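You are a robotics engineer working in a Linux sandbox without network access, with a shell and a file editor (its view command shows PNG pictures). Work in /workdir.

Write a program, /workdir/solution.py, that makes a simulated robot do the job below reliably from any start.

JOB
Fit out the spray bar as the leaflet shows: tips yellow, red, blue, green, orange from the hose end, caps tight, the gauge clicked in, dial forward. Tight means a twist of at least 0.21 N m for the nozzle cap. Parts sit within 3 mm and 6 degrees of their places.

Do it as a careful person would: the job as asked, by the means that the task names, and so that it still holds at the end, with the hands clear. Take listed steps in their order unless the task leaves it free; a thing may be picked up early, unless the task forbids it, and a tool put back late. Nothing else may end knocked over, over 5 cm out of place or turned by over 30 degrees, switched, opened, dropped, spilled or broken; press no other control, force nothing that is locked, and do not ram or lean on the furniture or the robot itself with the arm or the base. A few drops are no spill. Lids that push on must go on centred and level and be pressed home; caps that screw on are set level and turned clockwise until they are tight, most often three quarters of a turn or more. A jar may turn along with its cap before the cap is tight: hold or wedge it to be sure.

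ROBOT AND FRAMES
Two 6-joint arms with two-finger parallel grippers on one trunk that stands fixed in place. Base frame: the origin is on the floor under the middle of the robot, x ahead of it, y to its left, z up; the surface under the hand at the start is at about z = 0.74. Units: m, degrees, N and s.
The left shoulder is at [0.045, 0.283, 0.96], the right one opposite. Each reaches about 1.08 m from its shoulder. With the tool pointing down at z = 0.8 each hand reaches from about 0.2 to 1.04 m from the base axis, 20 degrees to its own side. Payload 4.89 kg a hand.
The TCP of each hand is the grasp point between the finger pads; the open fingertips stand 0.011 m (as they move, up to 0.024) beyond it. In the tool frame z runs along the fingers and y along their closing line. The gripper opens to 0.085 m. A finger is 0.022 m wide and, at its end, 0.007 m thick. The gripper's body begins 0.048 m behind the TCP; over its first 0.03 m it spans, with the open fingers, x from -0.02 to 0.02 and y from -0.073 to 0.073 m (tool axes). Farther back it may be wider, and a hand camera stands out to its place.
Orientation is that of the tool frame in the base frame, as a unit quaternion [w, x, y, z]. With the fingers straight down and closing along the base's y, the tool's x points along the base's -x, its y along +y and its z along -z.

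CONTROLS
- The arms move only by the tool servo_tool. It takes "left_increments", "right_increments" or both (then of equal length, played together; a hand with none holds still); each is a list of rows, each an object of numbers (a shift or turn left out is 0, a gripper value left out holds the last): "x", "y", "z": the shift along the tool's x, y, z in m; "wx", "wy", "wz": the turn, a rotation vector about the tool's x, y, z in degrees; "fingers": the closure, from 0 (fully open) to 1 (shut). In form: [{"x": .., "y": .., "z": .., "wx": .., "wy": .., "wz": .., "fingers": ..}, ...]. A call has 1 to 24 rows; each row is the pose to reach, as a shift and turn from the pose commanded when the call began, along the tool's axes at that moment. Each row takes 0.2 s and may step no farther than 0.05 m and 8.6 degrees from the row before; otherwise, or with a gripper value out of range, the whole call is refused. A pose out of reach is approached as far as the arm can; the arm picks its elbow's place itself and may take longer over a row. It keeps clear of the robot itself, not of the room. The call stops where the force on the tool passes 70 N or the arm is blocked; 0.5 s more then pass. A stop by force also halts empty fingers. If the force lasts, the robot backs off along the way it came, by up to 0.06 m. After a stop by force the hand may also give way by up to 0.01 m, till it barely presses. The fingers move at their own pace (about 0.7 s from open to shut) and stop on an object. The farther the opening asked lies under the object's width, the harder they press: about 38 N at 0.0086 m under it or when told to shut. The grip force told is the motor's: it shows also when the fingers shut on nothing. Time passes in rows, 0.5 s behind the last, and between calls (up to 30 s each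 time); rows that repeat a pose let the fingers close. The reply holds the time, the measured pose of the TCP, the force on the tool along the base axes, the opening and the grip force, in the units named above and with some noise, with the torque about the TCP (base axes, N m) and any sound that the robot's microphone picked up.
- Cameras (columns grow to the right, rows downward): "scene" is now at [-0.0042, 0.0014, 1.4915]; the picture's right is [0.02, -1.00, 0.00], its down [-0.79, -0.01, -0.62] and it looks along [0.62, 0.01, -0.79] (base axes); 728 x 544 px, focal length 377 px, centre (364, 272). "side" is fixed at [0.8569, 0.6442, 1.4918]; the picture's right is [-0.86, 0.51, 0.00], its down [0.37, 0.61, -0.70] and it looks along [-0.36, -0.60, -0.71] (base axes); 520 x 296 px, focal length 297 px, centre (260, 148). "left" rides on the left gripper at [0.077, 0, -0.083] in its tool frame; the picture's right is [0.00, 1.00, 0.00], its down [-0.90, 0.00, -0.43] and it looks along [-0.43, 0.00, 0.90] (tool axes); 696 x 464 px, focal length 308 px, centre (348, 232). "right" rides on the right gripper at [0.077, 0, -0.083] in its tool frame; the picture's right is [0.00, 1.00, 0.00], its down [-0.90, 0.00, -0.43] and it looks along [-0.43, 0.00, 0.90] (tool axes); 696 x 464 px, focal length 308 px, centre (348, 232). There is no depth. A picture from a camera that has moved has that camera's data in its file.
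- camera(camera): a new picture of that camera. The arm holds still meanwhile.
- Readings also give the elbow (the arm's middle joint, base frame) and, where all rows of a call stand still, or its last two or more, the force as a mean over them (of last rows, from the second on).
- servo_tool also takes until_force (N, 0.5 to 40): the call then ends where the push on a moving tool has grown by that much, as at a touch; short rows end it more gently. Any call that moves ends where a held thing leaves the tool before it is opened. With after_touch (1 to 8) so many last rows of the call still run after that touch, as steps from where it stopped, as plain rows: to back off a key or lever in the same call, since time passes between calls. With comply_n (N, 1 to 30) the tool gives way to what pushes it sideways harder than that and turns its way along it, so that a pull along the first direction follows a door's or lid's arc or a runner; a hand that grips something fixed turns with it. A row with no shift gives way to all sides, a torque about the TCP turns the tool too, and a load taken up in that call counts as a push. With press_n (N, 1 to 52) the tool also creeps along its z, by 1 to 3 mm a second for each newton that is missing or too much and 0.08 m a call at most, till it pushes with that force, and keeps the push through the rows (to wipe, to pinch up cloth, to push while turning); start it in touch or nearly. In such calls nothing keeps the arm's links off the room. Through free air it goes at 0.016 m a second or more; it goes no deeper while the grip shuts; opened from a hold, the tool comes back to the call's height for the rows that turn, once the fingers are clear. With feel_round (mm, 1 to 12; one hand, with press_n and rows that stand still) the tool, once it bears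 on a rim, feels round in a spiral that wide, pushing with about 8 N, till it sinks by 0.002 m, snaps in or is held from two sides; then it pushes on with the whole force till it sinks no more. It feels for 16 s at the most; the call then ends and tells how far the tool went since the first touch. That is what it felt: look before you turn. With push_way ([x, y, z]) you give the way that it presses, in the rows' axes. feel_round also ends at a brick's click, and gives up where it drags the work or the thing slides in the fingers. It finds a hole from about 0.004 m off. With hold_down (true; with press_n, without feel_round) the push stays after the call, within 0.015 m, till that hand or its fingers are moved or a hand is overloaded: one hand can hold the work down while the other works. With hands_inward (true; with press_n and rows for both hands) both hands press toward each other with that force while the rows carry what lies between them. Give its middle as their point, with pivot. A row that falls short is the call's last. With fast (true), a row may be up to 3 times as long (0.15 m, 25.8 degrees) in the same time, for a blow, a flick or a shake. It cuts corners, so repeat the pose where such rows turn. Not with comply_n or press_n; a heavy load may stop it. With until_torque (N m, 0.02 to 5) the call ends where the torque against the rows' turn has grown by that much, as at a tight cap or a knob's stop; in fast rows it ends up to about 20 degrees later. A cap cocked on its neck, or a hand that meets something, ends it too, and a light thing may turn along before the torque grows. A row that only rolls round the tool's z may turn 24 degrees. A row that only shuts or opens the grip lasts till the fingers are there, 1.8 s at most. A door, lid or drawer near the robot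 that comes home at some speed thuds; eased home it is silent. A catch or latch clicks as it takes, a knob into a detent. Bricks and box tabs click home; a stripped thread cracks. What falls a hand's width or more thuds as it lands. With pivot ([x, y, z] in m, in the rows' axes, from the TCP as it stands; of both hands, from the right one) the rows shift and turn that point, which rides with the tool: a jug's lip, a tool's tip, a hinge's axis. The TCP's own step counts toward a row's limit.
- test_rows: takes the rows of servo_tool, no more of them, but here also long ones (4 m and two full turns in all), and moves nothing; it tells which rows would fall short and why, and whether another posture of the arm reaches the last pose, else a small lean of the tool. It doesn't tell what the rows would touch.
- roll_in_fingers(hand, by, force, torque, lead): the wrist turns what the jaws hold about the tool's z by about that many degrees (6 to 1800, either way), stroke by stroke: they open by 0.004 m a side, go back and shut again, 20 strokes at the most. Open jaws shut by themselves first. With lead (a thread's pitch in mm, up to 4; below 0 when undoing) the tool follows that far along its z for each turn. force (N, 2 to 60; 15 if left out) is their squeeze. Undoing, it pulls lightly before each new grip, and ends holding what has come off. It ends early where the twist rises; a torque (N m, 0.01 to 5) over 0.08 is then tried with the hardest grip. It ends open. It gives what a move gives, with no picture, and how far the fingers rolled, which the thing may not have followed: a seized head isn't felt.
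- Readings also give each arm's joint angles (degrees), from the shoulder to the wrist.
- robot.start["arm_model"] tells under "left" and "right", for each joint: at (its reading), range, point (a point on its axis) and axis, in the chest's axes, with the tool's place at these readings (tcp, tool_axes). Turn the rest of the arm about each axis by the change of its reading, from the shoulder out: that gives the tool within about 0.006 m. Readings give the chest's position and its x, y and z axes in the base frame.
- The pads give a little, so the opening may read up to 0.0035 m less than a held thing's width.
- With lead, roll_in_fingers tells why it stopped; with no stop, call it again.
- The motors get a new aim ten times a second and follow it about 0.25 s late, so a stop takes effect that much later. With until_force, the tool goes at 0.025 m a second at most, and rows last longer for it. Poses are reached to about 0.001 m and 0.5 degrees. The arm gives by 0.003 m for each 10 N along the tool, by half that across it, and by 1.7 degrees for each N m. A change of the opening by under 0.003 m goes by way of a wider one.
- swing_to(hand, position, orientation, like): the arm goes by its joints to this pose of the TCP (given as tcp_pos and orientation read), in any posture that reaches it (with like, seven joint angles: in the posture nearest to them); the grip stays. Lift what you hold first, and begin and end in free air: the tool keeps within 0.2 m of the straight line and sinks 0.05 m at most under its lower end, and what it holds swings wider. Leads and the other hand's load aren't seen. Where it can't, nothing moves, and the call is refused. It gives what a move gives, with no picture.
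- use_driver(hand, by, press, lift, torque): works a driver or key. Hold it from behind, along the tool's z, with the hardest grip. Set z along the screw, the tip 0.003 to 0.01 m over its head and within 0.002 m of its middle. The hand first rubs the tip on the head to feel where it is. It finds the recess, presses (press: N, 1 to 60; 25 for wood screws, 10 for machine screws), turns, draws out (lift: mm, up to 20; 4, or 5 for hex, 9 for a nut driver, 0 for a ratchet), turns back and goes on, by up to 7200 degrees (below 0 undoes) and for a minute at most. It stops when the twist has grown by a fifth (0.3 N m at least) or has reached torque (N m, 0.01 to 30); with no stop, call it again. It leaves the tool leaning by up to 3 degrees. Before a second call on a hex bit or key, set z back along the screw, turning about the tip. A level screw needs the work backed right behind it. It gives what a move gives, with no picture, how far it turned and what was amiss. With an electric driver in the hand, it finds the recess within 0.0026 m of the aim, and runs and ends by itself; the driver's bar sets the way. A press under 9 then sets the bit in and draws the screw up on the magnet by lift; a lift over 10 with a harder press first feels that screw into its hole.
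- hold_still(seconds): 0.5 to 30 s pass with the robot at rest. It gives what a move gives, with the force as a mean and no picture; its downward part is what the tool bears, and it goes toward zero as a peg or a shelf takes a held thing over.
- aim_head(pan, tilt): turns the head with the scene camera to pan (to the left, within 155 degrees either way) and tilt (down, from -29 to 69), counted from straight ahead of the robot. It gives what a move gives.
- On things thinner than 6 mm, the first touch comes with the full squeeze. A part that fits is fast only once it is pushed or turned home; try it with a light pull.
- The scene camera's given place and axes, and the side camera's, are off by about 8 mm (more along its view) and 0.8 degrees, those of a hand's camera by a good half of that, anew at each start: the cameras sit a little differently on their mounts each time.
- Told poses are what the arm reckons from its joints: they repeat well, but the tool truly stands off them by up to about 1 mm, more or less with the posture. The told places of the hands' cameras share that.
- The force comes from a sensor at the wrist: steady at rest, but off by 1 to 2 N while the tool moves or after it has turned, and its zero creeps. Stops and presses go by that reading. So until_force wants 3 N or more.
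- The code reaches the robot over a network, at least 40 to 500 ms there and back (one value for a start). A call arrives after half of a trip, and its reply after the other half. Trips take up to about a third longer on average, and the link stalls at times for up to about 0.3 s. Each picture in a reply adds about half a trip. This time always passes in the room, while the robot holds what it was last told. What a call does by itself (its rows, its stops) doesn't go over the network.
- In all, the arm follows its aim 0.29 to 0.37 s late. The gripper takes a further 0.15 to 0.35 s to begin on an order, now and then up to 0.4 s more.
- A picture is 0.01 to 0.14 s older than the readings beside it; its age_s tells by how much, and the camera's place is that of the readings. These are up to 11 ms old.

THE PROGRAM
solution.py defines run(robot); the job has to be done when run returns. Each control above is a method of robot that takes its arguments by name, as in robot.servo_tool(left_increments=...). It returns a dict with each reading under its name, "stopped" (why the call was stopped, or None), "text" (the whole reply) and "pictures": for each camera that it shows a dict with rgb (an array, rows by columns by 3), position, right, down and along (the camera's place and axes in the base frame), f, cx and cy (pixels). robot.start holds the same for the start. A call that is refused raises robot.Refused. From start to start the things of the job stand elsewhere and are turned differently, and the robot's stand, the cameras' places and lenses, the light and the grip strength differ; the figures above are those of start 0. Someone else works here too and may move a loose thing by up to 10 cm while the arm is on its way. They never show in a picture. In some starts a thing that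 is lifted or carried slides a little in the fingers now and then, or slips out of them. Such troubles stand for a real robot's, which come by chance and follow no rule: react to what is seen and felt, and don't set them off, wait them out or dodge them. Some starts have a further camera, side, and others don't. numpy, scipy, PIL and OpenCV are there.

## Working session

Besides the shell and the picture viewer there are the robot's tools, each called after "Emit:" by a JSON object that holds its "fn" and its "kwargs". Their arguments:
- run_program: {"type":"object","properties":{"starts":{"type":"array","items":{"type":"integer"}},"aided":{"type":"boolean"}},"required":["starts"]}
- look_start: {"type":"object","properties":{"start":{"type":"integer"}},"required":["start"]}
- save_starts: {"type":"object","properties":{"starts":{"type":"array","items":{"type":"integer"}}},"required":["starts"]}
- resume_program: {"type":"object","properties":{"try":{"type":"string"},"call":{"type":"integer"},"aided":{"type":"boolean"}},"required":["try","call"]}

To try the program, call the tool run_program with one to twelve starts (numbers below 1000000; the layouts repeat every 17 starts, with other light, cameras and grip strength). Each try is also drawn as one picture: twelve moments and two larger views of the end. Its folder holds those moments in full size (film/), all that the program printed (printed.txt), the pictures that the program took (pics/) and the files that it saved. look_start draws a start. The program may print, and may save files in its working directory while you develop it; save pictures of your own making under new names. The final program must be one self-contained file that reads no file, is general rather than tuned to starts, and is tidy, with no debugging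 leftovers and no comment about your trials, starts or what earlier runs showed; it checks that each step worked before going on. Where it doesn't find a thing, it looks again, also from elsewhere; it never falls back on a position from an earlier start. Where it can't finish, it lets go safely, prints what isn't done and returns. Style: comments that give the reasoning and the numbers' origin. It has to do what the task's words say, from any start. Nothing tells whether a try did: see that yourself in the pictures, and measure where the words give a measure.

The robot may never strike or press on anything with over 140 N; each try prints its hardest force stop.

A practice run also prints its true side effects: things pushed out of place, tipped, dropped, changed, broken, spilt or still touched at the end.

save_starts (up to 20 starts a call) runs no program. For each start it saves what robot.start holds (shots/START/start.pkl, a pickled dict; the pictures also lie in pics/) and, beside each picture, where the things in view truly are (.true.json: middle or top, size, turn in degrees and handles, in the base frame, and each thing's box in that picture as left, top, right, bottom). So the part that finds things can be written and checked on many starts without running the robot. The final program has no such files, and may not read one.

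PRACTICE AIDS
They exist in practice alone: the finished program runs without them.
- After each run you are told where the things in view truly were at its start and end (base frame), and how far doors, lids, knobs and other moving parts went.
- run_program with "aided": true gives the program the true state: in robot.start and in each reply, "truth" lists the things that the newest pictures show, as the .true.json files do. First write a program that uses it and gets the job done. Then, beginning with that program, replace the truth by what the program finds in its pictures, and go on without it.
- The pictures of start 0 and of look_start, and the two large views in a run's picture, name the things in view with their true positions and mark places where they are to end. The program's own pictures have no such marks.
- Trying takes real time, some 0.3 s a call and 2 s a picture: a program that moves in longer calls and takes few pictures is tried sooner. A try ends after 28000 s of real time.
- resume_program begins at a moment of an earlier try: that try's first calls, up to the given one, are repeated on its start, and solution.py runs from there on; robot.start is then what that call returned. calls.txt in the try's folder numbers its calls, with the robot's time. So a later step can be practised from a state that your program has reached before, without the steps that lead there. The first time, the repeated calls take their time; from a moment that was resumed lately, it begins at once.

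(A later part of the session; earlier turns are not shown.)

```bash
cd /workdir && ls && wc -l src/* && ls runs
```

```text
build.sh
dev
pics
runs
shots
solution.py
src
start0
   27 src/00_head.py
    5 src/05_dev.py
  118 src/10_geometry.py
   49 src/12_hand.py
  126 src/15_kit.py
  113 src/20_view.py
  106 src/22_bar.py
  275 src/25_parts.py
  143 src/30_world.py
  193 src/40_arm.py
  150 src/45_plan.py
  233 src/50_handling.py
  234 src/60_job.py
 1772 total
002_start0
003_start0
004_start0
005_start1
006_start0
006_start2
006_start4
007_start0
008_start10
008_start11
008_start12
008_start13
008_start16
008_start19
008_start21
008_start3
008_start5
008_start6
008_start8
008_start9
009_start1
010_start1
011_start1
012_start1
013_start1
014_start1
015_start1
016_start1
017_start1
018_start1
019_start6
```

```bash
cd /workdir && cat src/00_head.py src/05_dev.py src/10_geometry.py src/12_hand.py src/15_kit.py
```

```text
"""Fit out the spray bar."""
import functools
import itertools

import cv2
import numpy as np
from scipy.optimize import least_squares
from scipy.spatial.transform import Rotation

MM = 0.001
UP = np.array([0.0, 0.0, 1.0])
TABLE_Z = 0.74

# The hand, in its tool frame, from the robot's data sheet.
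TOOL_DOWN = np.diag([-1.0, 1.0, -1.0])
CAMERA_AT = np.array([0.077, 0.0, -0.083])
FULL_OPENING = 0.085

# The bar's frame has its origin on the table under the middle neck, x from the hose end to the
# gauge end and y towards the leaflet. All sizes of the kit were triangulated with the hand cameras.
NECK_X = np.array([-130, -65, 0, 65, 130]) * MM
NECK_TOP = 81 * MM
COUPLER_X = 205 * MM
COUPLER_TOP = 66 * MM
BORES = np.array([[x, 0, NECK_TOP] for x in NECK_X] + [[COUPLER_X, 0, COUPLER_TOP]])
BORE_RADIUS = 6.3 * MM
TABLE_COLOUR = np.float32([0.36, 0.47, 0.41])
import pickle, time  #DEV
np.set_printoptions(suppress=True, linewidth=200, precision=4)  #DEV
LIMIT = 1900; COUNT = [0]; LOG = {"views": {}, "t": 0}  #DEV
def log(*a): print(f"{LOG['t']:.0f}s v{COUNT[0]}", *a, file=open("log.txt", "a")); pickle.dump(LOG, open("log.pkl", "wb"))  #DEV
def mm(v): return np.round(np.asarray(v) * 1000, 1)  #DEV
# ---------------------------------------------------------------------------------------- geometry

def unit(v):
    return v / np.linalg.norm(v, axis=-1, keepdims=True)


def turn(vector):
    """The rotation matrix of a rotation vector in degrees, or those of an array of them."""
    vector = np.radians(np.asarray(vector, float))
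    if vector.ndim == 1:
        return cv2.Rodrigues(vector)[0]
    return Rotation.from_rotvec(vector.reshape(-1, 3)).as_matrix().reshape(*vector.shape, 3)


def turn_vector(matrix):
    return np.degrees(Rotation.from_matrix(matrix).as_rotvec())


def turn_between(a, b):
    """The shortest rotation vector that takes direction a to direction b."""
    axis = np.cross(a, b)
    size = np.linalg.norm(axis)
    if size < 1e-9:
        axis = np.cross(a, np.eye(3)[np.argmin(np.abs(a))])
    return unit(axis) * np.degrees(np.arctan2(size, np.dot(a, b)))


def angle_between(a, b):
    return np.degrees(np.arccos(np.clip(np.sum(unit(a) * unit(b), axis=-1), -1, 1)))


def wrap(degrees):
    return (degrees + 180) % 360 - 180


def heading(degrees):
    a = np.radians(degrees)
    return np.stack([np.cos(a), np.sin(a), np.zeros_like(a)], -1)


def bearing(v):
    return np.degrees(np.arctan2(v[..., 1], v[..., 0]))


def apart(a, b):
    """The distance between points as seen from above."""
    return np.linalg.norm((a - b)[..., :2], axis=-1)


class Pose:
    """A frame, or an array of frames: the origin p and the axes, which are the columns of R."""

    def __init__(self, p, R=np.eye(3)):
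        self.p, self.R = np.array(p, float), R
        if self.p.shape[:-1] != R.shape[:-2]:
            shape = np.broadcast_shapes(self.p.shape[:-1], R.shape[:-2])
            self.p, self.R = np.broadcast_to(self.p, (*shape, 3)), np.broadcast_to(R, (*shape, 3, 3))

    def __matmul__(self, other):
        return Pose(self.p + (self.R @ other.p[..., None])[..., 0], self.R @ other.R)

    def __getitem__(self, index):
        return Pose(self.p[index], self.R[index])

    def inverse(self):
        return Pose(-(self.p[..., None, :] @ self.R)[..., 0, :], self.R.swapaxes(-1, -2))

    def out(self, points):
        """Points of this frame, told in the parent frame."""
        return np.asarray(points) @ self.R.swapaxes(-1, -2) + (self.p if self.p.ndim == 1 else self.p[..., None, :])

    def into(self, points):
        """Points of the parent frame, told in this frame."""
        return (np.asarray(points) - self.p) @ self.R

    def shifted(self, by):
        return Pose(self.p + by, self.R)


def stacked(poses):
    return Pose([pose.p for pose in poses], np.array([pose.R for pose in poses]))


def level_pose(p, yaw):
    return Pose(p, turn(np.multiply.outer(yaw, UP)))


def tool_axes(yaw, lean=(0, 0, 0)):
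    """The tool pointing down, turned by yaw about the vertical and then leant by a rotation vector."""
    return turn(lean) @ turn(np.multiply.outer(yaw, UP)) @ TOOL_DOWN


def yaw_and_lean(R):
    lean = turn_between(-UP, R[:, 2])
    return bearing(-turn(-lean) @ R[:, 0]), lean


def ramp(values, zero, one):
    return np.clip((values - zero) / (one - zero), 0, 1)


def barred(condition):
    """A cost that rules out whatever meets the condition."""
    return np.where(condition, np.inf, 0.0)


def box(xs, ys, zs):
    """The corners of a box, from its bounds in mm."""
    return np.array(list(itertools.product(xs, ys, zs))) * MM


def disc(radius):
    steps = np.arange(-radius, radius + 1)
    return (np.hypot(steps, steps[:, None]) < radius + 0.5).astype(np.uint8)


def grid(*axes):
    return np.stack(np.meshgrid(*axes, indexing="ij"), -1)
# ---------------------------------------------------------------------------------------- the hand

CAMERA = Pose(CAMERA_AT, turn([0, -25.5, 0]) @ turn([0, 0, 90]))
PALM = box([-21, 21], [-40, 40], [-48, -95])
# The palm, the gripper's body, the camera on its bracket and the plug box opposite to it.
HAND_SOLIDS = [PALM, box([-38, 38], [-38, 38], [-95, -190]), box([20, 90], [-22, 22], [-73, -117]),
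               box([-55, -33], [-22, 22], [-83, -120])]


def fingertip(width):
    """How far the fingertips stand beyond the TCP: they swing on 57 mm links, from 11 to 24 mm."""
    return np.sqrt(0.05715 ** 2 - (width / 2 - 0.0055) ** 2) - 0.0326


def finger_solids(width):
    """The corners of the fingers' pads, backs, knuckles, outer links and inner links, in the tool frame."""
    half, tip = width / 2 / MM, fingertip(width) / MM

    def piece(x, *levels):
        corners = [box([-x, x], [inner, outer], [tip - above_tip]) for above_tip, inner, outer in levels]
        return np.stack(corners, axis=1).reshape(8, 3)

    # Each level is a height over the fingertips, with the inner and the outer bound there.
    root, knuckle = (38, half, half + 18), (45, half, half + 30)
    pieces = (piece(11, (0, half, half + 7.5), (38, half, half + 7.5)), piece(7.5, (6, half + 7.5, half + 14), root),
              piece(14, root, knuckle), piece(14, knuckle, (88, 5, 66 + half / 5)),
              piece(20, (38, half, half + 15), (88, 5, 20 + half / 4)))
    return [solid * [1, side, 1] for solid in pieces for side in (-1, 1)]


def skin(solids, spacing):
    """Points all over the faces of some solids, whose corners are in the order of a box's."""
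    points = []
    for corners in solids:
        block = corners.reshape(2, 2, 2, 3)
        for axis in range(3):
            first, last = block.take(0, axis), block.take(-1, axis)
            block = np.linspace(first, last, int(np.linalg.norm(last - first, axis=-1).max() / spacing) + 2, axis=axis)
        outside = np.ones(block.shape[:3], bool)
        outside[1:-1, 1:-1, 1:-1] = False
        points.append(block[outside])
    return np.concatenate(points)


@functools.cache
def hand_skins(*widths):
    """Points on the fingers at each of some openings, and on the rest of the hand at the widest."""
    return (skin([solid for width in widths for solid in finger_solids(width)[:4]], 4.5 * MM),
            skin(finger_solids(max(widths))[4:] + HAND_SOLIDS, 14 * MM))
# ----------------------------------------------------------------------------------------- the kit

class Drum:
    """A cylinder of a part, sizes in mm; one without length is a hole or a mark on a face.

    The shades tell how strongly it shows the part's colours where it faces sideways and where it faces up.
    """

    def __init__(self, radius, first, second, shades=(), axis=UP, through=(0, 0, 0), mirror=False):
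        self.length, self.mirror = (second - first) * MM, mirror
        self.radius, self.axis, self.flat = radius * MM, np.array(axis, float), first == second
        self.ends = (np.array(through) + np.outer([first, second], self.axis)) * MM
        self.shades = np.array(shades, float)
        self.spokes = heading(np.arange(0, 360, 15.0 if radius < 8 else 9.0)) @ turn(turn_between(UP, self.axis)).T
        self.rims = self.ends[:, None] + self.radius * self.spokes

    def contains(self, points, margin):
        """Whether points lie inside it by a margin."""
        along = (points - self.ends[0]) @ self.axis
        return ((along > margin) & (along < self.length - margin)
                & (np.sum((points - self.ends[0]) ** 2, -1) - along ** 2 < (self.radius - margin) ** 2))

    def shade(self, upward):
        return np.atleast_1d((1 - upward) * self.shades[0] + upward * self.shades[1]).tolist()


class Kind:
    """What is known of a kind of part. Its frame has the origin under its foot and z up its axis."""

    def __init__(self, name, drums, colours, rests, count=1):
        self.name, self.drums, self.colours, self.count = name, drums, colours, count
        self.hull = np.concatenate([drum.rims.reshape(-1, 3) for drum in drums])
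        self.height = self.hull[:, 2].max()
        self.middle = self.height / 2 * UP
        self.reach = np.linalg.norm(self.hull - self.middle, axis=1).max()
        self.round = all(abs(drum.axis[2]) == 1 for drum in drums)
        self.rests = [turn(rest) for rest in rests]  # the ways it can lie still, upright first

    def resting(self, R, spot):
        """Its pose when it lies turned by R with its middle over a spot of the ground."""
        return Pose(spot - R @ self.middle * [1, 1, 0] - (self.hull @ R[2]).min() * UP, R)

    def squared(self, pose):
        """A round part's pose, spun about its axis so that its y is level."""
        axis = pose.R[:, 2]
        return Pose(pose.p, turn(bearing(axis) * UP) @ turn([0, angle_between(axis, UP), 0])) if self.round else pose

    def attitudes(self, step):
        """Each of its rests, turned about the vertical in steps wherever that makes a difference."""
        return [turn([0, 0, yaw]) @ R for R in self.rests
                for yaw in ([0] if self.round and abs(R[2, 2]) > 0.99 else range(0, 360, step))]


def tilts(*angles):
    return [(0, angle, 0) for angle in angles]


WHITE, MESH, HOLE, GLOSS, BRASS = (0.45, 1), (0, 0.35), (0, 0), ((1, 0), (0.75, 0)), ((0, 1), (0, 1))
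STRAINER = Kind("strainer", [Drum(4, 0, 0, WHITE, -UP), Drum(5.4, 0.8, 4.3, WHITE), Drum(5.3, 4.3, 22, MESH),
                             Drum(5.5, 22, 26, WHITE), Drum(9, 26, 28, WHITE), Drum(3.5, 28, 28, HOLE)],
                ["white"], tilts(0, 82, 180), count=5)
TIPS = [Kind(colour + " tip", [Drum(2.75, 0, 4, GLOSS), Drum(9, 4, 6.5, GLOSS), Drum(5.9, 6.5, 21, GLOSS),
                               Drum(3.3, 22, 22, ((0, 0.45), (0, 0.9)))], [colour, "white"], tilts(0, 31, 102, 180))
        for colour in ("yellow", "red", "blue", "green", "orange")]
CAP = Kind("cap", [Drum(15.1, 0, 17.2, (0.7, 0.5)), Drum(6.3, 17.5, 17.5, (0.9, 0.9)), Drum(11, 0, 0, (0.9, 0.8), -UP)],
           ["black"], tilts(0, 90, 180), count=5)
# The gauge's dial faces its -y. Its steel case is bright only where it mirrors the roof.
CASE = dict(axis=(0, -1, 0), through=(0, 0, 47))
GAUGE = Kind("gauge", [Drum(4.5, 0, 13.5, BRASS), Drum(7.8, 13.5, 22.5, BRASS),
                       Drum(25, -10.5, 11, ((0.9, 0), (0.9, 0)), mirror=True, **CASE),
                       Drum(22, 11, 11, ((0.7, 0), (1, 0)), **CASE)],
             ["steel", "brass"], [(0, 0, 0), (-90, 0, 0), (90, 0, 0)] + tilts(64, -64))
# The white sockets on the wooden holders are modelled so that they aren't taken for strainers.
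SOCKETS = [Kind("socket", [Drum(radius, 0, top, (0.3, 1)), Drum(bore, top, top, HOLE)], ["white"], tilts(0), count)
           for radius, bore, top, count in ((9.5, 6.2, 9.5, 5), (9.5, 3.75, 8, 5), (11, 5.5, 15, 1))]
KINDS = [STRAINER, *TIPS, CAP, GAUGE]


class Thing:
    """A part as it was last seen, and how well it matched (0 to 1)."""

    def __init__(self, kind, pose, match=1.0):
        self.kind, self.pose, self.match = kind, pose, match

    @property
    def middle(self):
        return self.pose.out(self.kind.middle)

    def solids(self):
        return [self.pose.out(drum.rims.reshape(-1, 3)) for drum in self.kind.drums]


ALONG_BAR = dict(axis=(1, 0, 0), through=(0, 0, 30))
PLATE = box([-165, 235], [-32, 32], [0, 5])
BAR_SOLIDS = ([box([x - 13, x + 13], [-14, 14], [15, 45]) for x in BORES[:, 0] / MM]  # tees
              + [box([x - 7, x + 7], [-15, 15], [5, 44]) for x in (-97, 168)]  # brackets
              + [drum.rims.reshape(-1, 3) for drum in (
                  Drum(10, -165, 235, **ALONG_BAR), Drum(13, 235, 245, **ALONG_BAR),  # pipe, plug
                  Drum(13, -175, -165, **ALONG_BAR), Drum(8, -200, -175, **ALONG_BAR),  # hose end
                  *[Drum(11.4, 45, z, through=(x, 0, 0)) for x, _, z in BORES / MM],  # necks, coupler
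                  *[Drum(4, 5, 7.5, through=(x, y, 0)) for x in (-156, 226) for y in (-24, 24)])])  # screws
# An A3 card that leans back by 30 degrees; its frame has the origin under the middle of its lower edge.
LEAFLET_SLOPE = np.array([0, 0.5, 0.866])
LEAFLET = np.r_[box([-212, 212], [-2, 155], [0, 6]), box([-212, 212], [147, 155], [264])]


class Place:
    """Where a part goes on the bar, with heights in mm.

    They tell where the part's foot is when it is home, and the highest rim on which it can catch before that.
    The landmark is what shows there beforehand, and the place beneath it is the one to be filled first.
    """

    def __init__(self, kind, name, x, home, rim, landmark=None, beneath=None):
        self.kind, self.name, self.beneath = kind, f"the {kind.name} {name}", beneath
        self.home, self.depth = Pose([x, 0, home * MM]), (rim - home) * MM
        self.landmark = Thing(beneath.kind, beneath.home) if beneath else Thing(landmark, Pose([x, 0, rim * MM]))


NECK = Kind("neck", [Drum(10, -4, 0), Drum(6.3, 0, 0)], [], [])
COUPLER = Kind("coupler", [Drum(11.4, -4, 0), Drum(6.2, 0, 0)], [], [])
# In the leaflet's order. A cap counts as home where it meets its thread, 6 mm above where it is tight.
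PLACES = [Place(STRAINER, f"in neck {i + 1}", x, 56, 81, NECK) for i, x in enumerate(NECK_X)]
PLACES += [Place(TIPS[i], f"on neck {i + 1}", x, 80, 84, beneath=PLACES[i]) for i, x in enumerate(NECK_X)]
PLACES += [Place(CAP, f"on neck {i + 1}", x, 79.7, 102, beneath=PLACES[5 + i]) for i, x in enumerate(NECK_X)]
PLACES += [Place(GAUGE, "in the coupler", COUPLER_X, 52, 66, COUPLER)]
```

```bash
cd /workdir && cat src/40_arm.py src/45_plan.py
```

```text
# -------------------------------------------------------------------------------------------- arms

class Setback(Exception):
    """A step has not gone as it should."""


# The arm's links as its model gives them: upper arm, forearm, the wrist's two offsets, wrist to TCP.
UPPER_ARM, FOREARM, WRIST_ASIDE, WRIST_ON, HAND_LENGTH = 0.425, 0.392, 0.127, 0.1, 0.242
ROW_SHIFT, ROW_TURN = 0.045, 8.0  # a little under what one row may step
SETTLED = 0.65 * MM  # the arm comes to rest on a grid of 1 mm


class Arm:
    """One arm: its readings, its kinematics and its moves.

    The wrist is mostly in the posture in which it starts. To point the tool level and forward it is flipped
    to its other posture, because a joint would otherwise hang 0.1 m under the tool and meet the table.
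    """

    def __init__(self, robot, side):
        self.robot, self.side, self.sign = robot, side, 1 if side == "left" else -1
        self.base = np.array(robot.start["chest position"]) + robot.start["arm_model"][side]["point"][0]
        self.mount, self.bar = np.zeros(6), None  # the camera's mount, and the bar as this arm reckons
        self.offsets = []  # of the tool as the pictures tell it from the tool as the readings tell it
        self.load = None  # the part in the fingers, with its pose in the tool frame
        self.sounds = []
        self.read(robot.start)

    def read(self, reply):
        w, x, y, z = reply[self.side + "_orientation"]
        self.reading = Pose(reply[self.side + "_tcp_pos"], Rotation.from_quat([x, y, z, w]).as_matrix())
        self.width, self.force = reply[self.side + "_width"], np.array(reply[self.side + "_contact_force"])
        self.flipped = reply[self.side + "_joint angles"][5] < 0
        self.sounds += [str(reply["heard"])] if reply.get("heard") else []
        LOG["t"] = reply["time"]  #DEV
        if reply["stopped"] or reply.get("heard"): log("     .", (reply["stopped"] or "")[:60], reply.get("heard"), self.pose.p, self.force, self.width)  #DEV
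        if self.load and self.width < 4 * MM:
            raise Setback(f"the {self.load.kind.name} has slipped out of the fingers")
        return reply

    @property
    def pose(self):
        return self.reading.shifted(np.median(self.offsets, axis=0) if self.offsets else 0)

    def posture(self, tool, flipped=False):
        """For one or several poses of the tool: a cost of the posture, the last joint's angle, the wrist's joints."""
        along = tool.R[..., 2]
        last = tool.p - HAND_LENGTH * along
        aside = np.degrees(np.arcsin(np.minimum(1, WRIST_ASIDE / apart(last, self.base))))
        out = heading(bearing(last - self.base) + self.sign * aside)
        left = np.cross(UP, out)
        link = unit(np.cross(along, left) + 1e-9) * (-1 if flipped else 1)
        middle = last - WRIST_ON * link
        first = middle + self.sign * WRIST_ASIDE * left
        far, high = np.sum((first - self.base) * out, -1), first[..., 2] - self.base[2]
        elbow = np.arccos(np.clip((far ** 2 + high ** 2 - UPPER_ARM ** 2 - FOREARM ** 2) / (2 * UPPER_ARM * FOREARM), -1, 1))
        shoulder = np.arctan2(far, high) - np.arctan2(FOREARM * np.sin(elbow), UPPER_ARM + FOREARM * np.cos(elbow))
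        nod = np.degrees(shoulder + elbow + np.arctan2(link[..., 2], np.sum(link * out, -1)))
        roll = np.degrees(np.arctan2(np.sum(link * tool.R[..., 1], -1), -np.sum(link * tool.R[..., 0], -1)))
        # The joints keep some degrees inside their ranges, and the elbow and the wrist off their dead points.
        cost = barred((np.abs(np.degrees(elbow) - 86) > 68) | (far < 0.1) | (np.abs(wrap(nod - 103)) > 152)
                      | (np.abs(angle_between(along, left) - 90) > 68) | (np.abs(roll) > 167))
        return (cost + 0.3 * (roll / 180) ** 2 + ramp(np.degrees(elbow), 45, 15), roll,
                np.stack([first, middle, last], axis=-2))

    def reaches(self, points):
        """Whether the tool, pointing down, reaches points of the table with ease."""
        return np.abs(apart(points, self.base) - 0.6) < 0.2

    def within_reach(self, tool):
        """A pose, drawn in or pushed out from the arm's base as little as will bring it within reach."""
        steps = np.array(sorted(np.arange(-0.9, 0.3, 0.005), key=abs))
        tried = tool.shifted(np.outer(steps, heading(bearing(tool.p - self.base))))
        return tried[np.isfinite(self.posture(tried, self.flipped)[0]).argmax()]

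    def rolled(self, tool, roll):
        """One or several poses, turned about the tool's z so that the last joint has a given angle."""
        return tool @ level_pose([0, 0, 0], roll - self.posture(tool, self.flipped)[1])

    def line(self, start, goal, step=ROW_SHIFT, turn_step=ROW_TURN):
        """Poses a row apart along a straight line, with the last joint turning evenly within its range."""
        ends = [np.r_[tool.p, turn_between(-UP, tool.R[:, 2]), self.posture(tool, self.flipped)[1]]
                for tool in (start, goal)]
        for count in range(int(np.linalg.norm(goal.p - start.p) / step) + 1, 400):
            x = np.linspace(*ends, count + 1)
            poses = self.rolled(Pose(x[:, :3], tool_axes(0, x[:, 3:6])), x[:, 6])
            if np.linalg.norm(turn_vector((poses[:-1].inverse() @ poses[1:]).R), axis=1).max() <= turn_step:
                return poses[1:]
        raise Setback(f"the {self.side} wrist would pass its dead point")

    def servo(self, rows, **options):
        return self.read(self.robot.servo_tool(**{self.side + "_increments": rows}, **options))

    def go(self, goal, step=ROW_SHIFT, **options):
        """Move along a straight line till the goal or a stop; returns the last reply."""
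        turn_step, most = ROW_TURN, 22  # so many rows turn by less than the half turn that a row can tell
        if not options and not self.load and np.linalg.norm(turn_vector(self.pose.R.T @ goal.R)) > 40:
            turn_step, most, options = 2 * ROW_TURN, 11, {"fast": True}  # an empty hand may turn briskly
        for _ in range(12):
            steps = self.pose.inverse() @ self.line(self.pose, goal, step, turn_step)
            rows = [dict(zip(("x", "y", "z", "wx", "wy", "wz"), row))
                    for row in np.c_[steps.p, turn_vector(steps.R)].tolist()]
            reply = self.servo(rows[:most], **options)
            if reply["stopped"] or len(rows) <= most:
                break
        return reply

    def move(self, goal, within=4 * MM):
        """Move through free air, and correct the move if it ends off the goal."""
        for _ in range(3):
            stopped = self.go(goal)["stopped"]
            if stopped:
                raise Setback(f"the {self.side} arm was stopped: {stopped}")
            if np.abs(self.pose.p - goal.p).max() < within:
                break
        if np.linalg.norm(self.pose.p - goal.p) > 8 * MM:
            raise Setback(f"the {self.side} arm fell short of a pose")

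    def feel(self, goal, step=MM, force=5):
        """Move slowly till the goal or a touch; returns whether it touched."""
        for _ in range(3):
            if self.go(goal, step, until_force=force)["stopped"]:
                return True
            if np.abs(self.pose.p - goal.p).max() < SETTLED:
                break
        return False

    def travel(self, goal, relief):
        """Move up, across and down, high enough for the hand and its load to clear everything."""
        body = np.concatenate([*hand_skins(round(self.width, 3)), *(self.load.solids() if self.load else [])])
        lower, upper = sorted((self.pose.p[2], goal.p[2]))
        for height in np.arange(lower, max(upper, TABLE_Z + 0.4) + 0.02, 0.015):
            ends = [self.within_reach(tool.shifted(max(0, height - tool.p[2]) * UP)) for tool in (self.pose, goal)]
            across = self.line(*ends, 15 * MM)
            if (relief.headroom(np.r_[ends[0].out(body)[None], across.out(body)], 11).min() > 12 * MM
                    and relief.headroom(self.posture(across, self.flipped)[2], 70).min() > 75 * MM
                    and across.out(body)[..., 2].min() > TABLE_Z + 0.085):  # over any part that may have been moved
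                break
        else:
            raise Setback(f"the {self.side} arm has no free way")
        for tool in ends:
            if apart(self.pose.p, goal.p) + np.abs(self.pose.R - goal.R).max() > 0.012:
                if np.linalg.norm(tool.p - self.pose.p) + np.abs(tool.R - self.pose.R).max() > 0.003:
                    self.move(tool)
        if np.linalg.norm(goal.p - self.pose.p) > 3 * MM:
            self.move(goal)

    def hover(self, tool, relief):
        """Travel to a pose to look from, or as near to it as the reach and the things there allow."""
        for rise in np.arange(0, 0.25, 0.015):
            goal = self.within_reach(tool.shifted(rise * UP))
            if relief.crowding(goal.shifted(-0.015 * UP), [self.width, FULL_OPENING], self.posture(goal)[2]) == 0:
                break
        self.travel(goal, relief)

    def tool_at(self, joints):
        """The tool's pose at given angles of the joints, from the robot's own model of the arm."""
        start = self.robot.start
        model = start["arm_model"][self.side]
        pose = Pose(start["chest position"], np.transpose(start["chest axes"]))
        for point, axis, at, angle in zip(model["point"], model["axis"], model["at"], joints):
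            pose = pose @ Pose(point, turn(np.multiply(axis, angle - at))) @ Pose(point).inverse()
        return pose @ Pose(model["tcp"], np.transpose(model["tool_axes"]))

    def flip(self, flipped, relief):
        """Swing the wrist into one of its two postures, in free air before the robot and in short legs."""
        if flipped == self.flipped:
            return
        wrists = np.array([[127, 90, 0], [37, -90, 0]])  # pointing down, and pointing level
        legs = [np.r_[10 * self.sign, 0, 0, 127, wrist] for wrist in np.linspace(*wrists[::1 if flipped else -1], 4)]
        self.travel(self.tool_at(legs[0]), relief)
        for joints in legs[1:]:
            tool = self.tool_at(joints)
            x, y, z, w = Rotation.from_matrix(tool.R).as_quat().tolist()
            for _ in range(2):  # a part that slips out stops a swing, but the wrist must not stay half way
                reply = self.robot.swing_to(hand=self.side, position=tool.p.tolist(), orientation=[w, x, y, z],
                                            like=joints.tolist())
                log("   swing", reply["stopped"], reply[self.side + "_joint angles"], mm(tool.p))  #DEV
                if not reply["stopped"]:
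                    break
        self.read(reply)
        if flipped != self.flipped:
            raise Setback(f"the {self.side} wrist did not swing over")

    def grip(self, width):
        return self.servo([{"fingers": float(np.clip(1 - width / FULL_OPENING, 0, 1))}])

    def look(self):
        reply = self.robot.camera(camera=self.side)
        view = View(reply["pictures"][self.side], self.mount, self.width)
        view.truth = reply.get("truth"); COUNT[0] += 1; view.n = COUNT[0]; LOG["views"][view.n] = (self.side, self.width, self.mount)  #DEV
        self.offsets.append(view.tool.p - self.reading.p)
        return view
# ------------------------------------------------------------------------------------ choosing grips

class Grip:
    """A way to hold a part: the tool's pose in the part's frame, the point between the pads, the width there."""

    def __init__(self, kind, tool, point, width, cost):
        self.tool, self.point, self.width, self.cost = tool, point, width, cost
        span = min(2 * np.abs(tool.into(kind.hull)[:, 1]).max(), width + 7 * MM)
        # Openings with their costs: a roomy one, a tight one, and one that only clears the part at the pinch.
        self.openings = (span + 10 * MM, 0), (span + 4.5 * MM, 0.7), (width + 4 * MM, 1.5)


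def pinches_of(kind):
    """Where the pads can bear on a part.

    Each pinch is told by the point between the pads, the width there and the depths to which the pads may pass
    that point (all in mm), by the turns that take the part's y to the closing line and its z against the
    tool's, and by a cost.
    """
    def pitched(closing, pitches=range(0, 360, 6), sides=(0, 180)):
        return [closing @ turn([0, pitch, 0]) @ turn([0, 0, side]) for pitch in pitches for side in sides]

    def endwise(slant, cost):
        """From end to end, or from corner to corner, which friction holds within some 15 degrees."""
        along = kind.hull @ turn([slant, 0, 0])[:, 1] / MM
        ends = [kind.hull[np.abs(along - end) < 0.01].mean(axis=0) / MM for end in (along.min(), along.max())]
        pitches = [90] if slant == 90 else [-102, -90, -78, 78, 90, 102]
        return np.mean(ends, axis=0), np.ptp(along), (5, 3), pitched(turn([slant, 0, 0]), pitches), cost

    across = pitched(np.eye(3), sides=[0])
    if kind is GAUGE:  # by its faces, or by its rim
        return [(47 * UP, 22, (10, 3), pitched(np.eye(3)), 0)] + [
            (47 * UP, 50, (8, 5, 2), pitched(turn([0, slant, 0]) @ turn([0, 0, 90])), 1.5 + abs(slant) / 30)
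            for slant in range(-45, 46, 15)]
    if kind is STRAINER:  # by its flange, or by its mesh
        return [(27 * UP, 18, (6, 4.5), across, 0), (12 * UP, 10.8, (5, 3.5), across, 0.5),
                endwise(90, 1), endwise(76, 2), endwise(63, 1.5), endwise(50, 2)]
    if kind is CAP:
        return [(10 * UP, 31, (6.5, 4), across, 0), endwise(90, 1)]
    return [(16 * UP, 11.8, (5.5, 4, 2.7), across, 0), (5.2 * UP, 18, (6, 4), across, 1.5),  # a tip's body, its flange
            endwise(90, 2), endwise(49, 2.5)]


@functools.cache
def grips_of(kind):
    """All ways to hold a kind of part, with costs that favour a deep hold in the middle of the pads."""
    grips = []
    for point, width, depths, turns, cost in pinches_of(kind):
        tip = fingertip(width * MM) / MM
        # The pads must miss, by 1.5 mm, whatever of the part is wider than the pinch.
        pads = grid(np.arange(-12.5, 13), [-width / 2 - 0.5, width / 2 + 0.5], tip + np.arange(1.5, -38, -1.5)) * MM
        for R, (rank, depth), aside in itertools.product(turns, enumerate(depths), (0, -4, 4)):
            tool = Pose(point * MM, R @ TOOL_DOWN) @ Pose([-aside * MM, 0, (depth - tip) * MM])
            if not any(drum.contains(tool.out(pads), 0).any() for drum in kind.drums):
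                grips.append(Grip(kind, tool, point * MM, width * MM, cost + 0.4 * rank ** 2 + 0.3 * bool(aside)))
    return grips


def way_out(tool):
    """The steepest direction in which open fingers can leave a part without brushing it."""
    return unit(UP - tool.R[2, 1] * tool.R[:, 1])


class Stance:
    """How the hand stands to take a part or to let it go."""

    def __init__(self, cost, tool, opening, flipped, part):
        self.cost, self.tool, self.opening, self.flipped, self.part = cost, tool, opening, flipped, part


class Stances:
    """The hand's stances for every grip of a kind of part at each of some poses of it."""

    def __init__(self, arm, kind, poses, costs, flipped=False, steepest_pinch=22):
        self.arm, self.poses, self.flipped, self.grips = arm, poses, flipped, grips_of(kind)
        self.tools = poses[None] @ stacked([grip.tool for grip in self.grips])[:, None]
        lean = angle_between(self.tools.R[..., 2], -UP)
        # A part that lies free would be knocked over or scooped by pads that close on a slope.
        slope = np.abs(angle_between(self.tools.R[..., 1], UP) - 90)
        self.costs = costs + 3 * (slope / steepest_pinch) ** 2 + barred(slope > steepest_pinch)
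        if flipped:
            self.costs += 2.5 + ((lean - 85) / 20) ** 2 + barred(np.abs(lean - 80) > 13)
        else:
            self.costs += (lean / 36) ** 2 + barred(lean > 65)
        able = np.isfinite(self.costs)
        for rise in (0, 0.06):
            self.costs[able] += arm.posture(self.tools[able].shifted(rise * UP), flipped)[0] / 2

    def best(self, index, relief, openings):
        """The cheapest stance for one of the grips with its first few openings, counting what is in the way."""
        able, grip = np.isfinite(self.costs[index]), self.grips[index]
        tools = self.tools[index][able]
        joints = self.arm.posture(tools, self.flipped)[2]
        costs = self.costs[index][able] + [relief.crowding(tools, (grip.width, opening), joints) + price
                                           for opening, price in grip.openings[:openings]]
        i, j = np.unravel_index(costs.argmin(), costs.shape)
        return Stance(costs[i, j], tools[j], grip.openings[i][0], self.flipped, self.poses[able][j])


DETOUR = 8  # the cost of setting a part down and picking it up again


class Plan:
    """A grip with the stances in which a thing is taken and let go; the place is None if it is only set down."""

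    def __init__(self, arm, grip, take, leave, place):
        self.arm, self.grip, self.take, self.leave, self.place = arm, grip, take, leave, place
        self.cost = grip.cost + take.cost + leave.cost + (0 if place else DETOUR)


def spun(kind, poses, costs, step=10):
    """Poses with their costs, each repeated for every spin about the part's axis that leaves the part alike."""
    spins = [level_pose([0, 0, 0], yaw) for yaw in (range(0, 360, step) if kind.round else [0])]
    return stacked([pose @ spin for pose in poses for spin in spins]), np.repeat(costs, len(spins))


def cheapest_plan(arm, thing, relief, endings, place):
    """Obstacles only add to a cost, so grips are tried in the order of their costs without them."""
    takes = Stances(arm, thing.kind, *spun(thing.kind, [thing.pose], [0.0], 10 if thing.pose.R[2, 2] > 0.8 else 5))
    least = np.array([grip.cost for grip in takes.grips]) + takes.costs.min(axis=1) + (0 if place else DETOUR)
    least = least + [leaves.costs.min(axis=1) for leaves in endings]
    best = None
    for ending, index in zip(*np.unravel_index(least.argsort(axis=None), least.shape)):
        if least[ending, index] >= (best.cost if best else np.inf):
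            break
        take = takes.best(index, relief, 3)
        if np.isfinite(take.cost):
            plan = Plan(arm, takes.grips[index], take, endings[ending].best(index, relief, 2), place)
            if plan.cost < (best.cost if best else np.inf):
                best = plan
    return best


def plan_fitting(arm, thing, place, relief):
    # A strainer is held by its flange, which ends flush with the neck, so it is let go a little high.
    drops = np.array([5.5, 8, 11, 14] if thing.kind is STRAINER else [0])
    goals = spun(thing.kind, [(arm.bar @ place.home).shifted(drop * MM * UP) for drop in drops], (drops / 11) ** 2)
    return cheapest_plan(arm, thing, relief,
                         [Stances(arm, thing.kind, *goals, flipped, 50) for flipped in (False, True)], place)


def plan_setting_down(arm, thing, spot, relief):
    """A plan to bring a thing to a free spot, upright if that can be done and else on its side or back."""
    kind, poses, costs = thing.kind, [], []
    for R in kind.attitudes(90):
        upright = R[2, 2] > 0.99
        if upright or abs(R[2, 2]) < 0.3 and R[2, 1] < 0.5:
            poses.append(kind.resting(R, spot))
            costs.append(0.0 if upright else 4.0)
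    return cheapest_plan(arm, thing, relief, [Stances(arm, kind, *spun(kind, poses, costs))], None)
```

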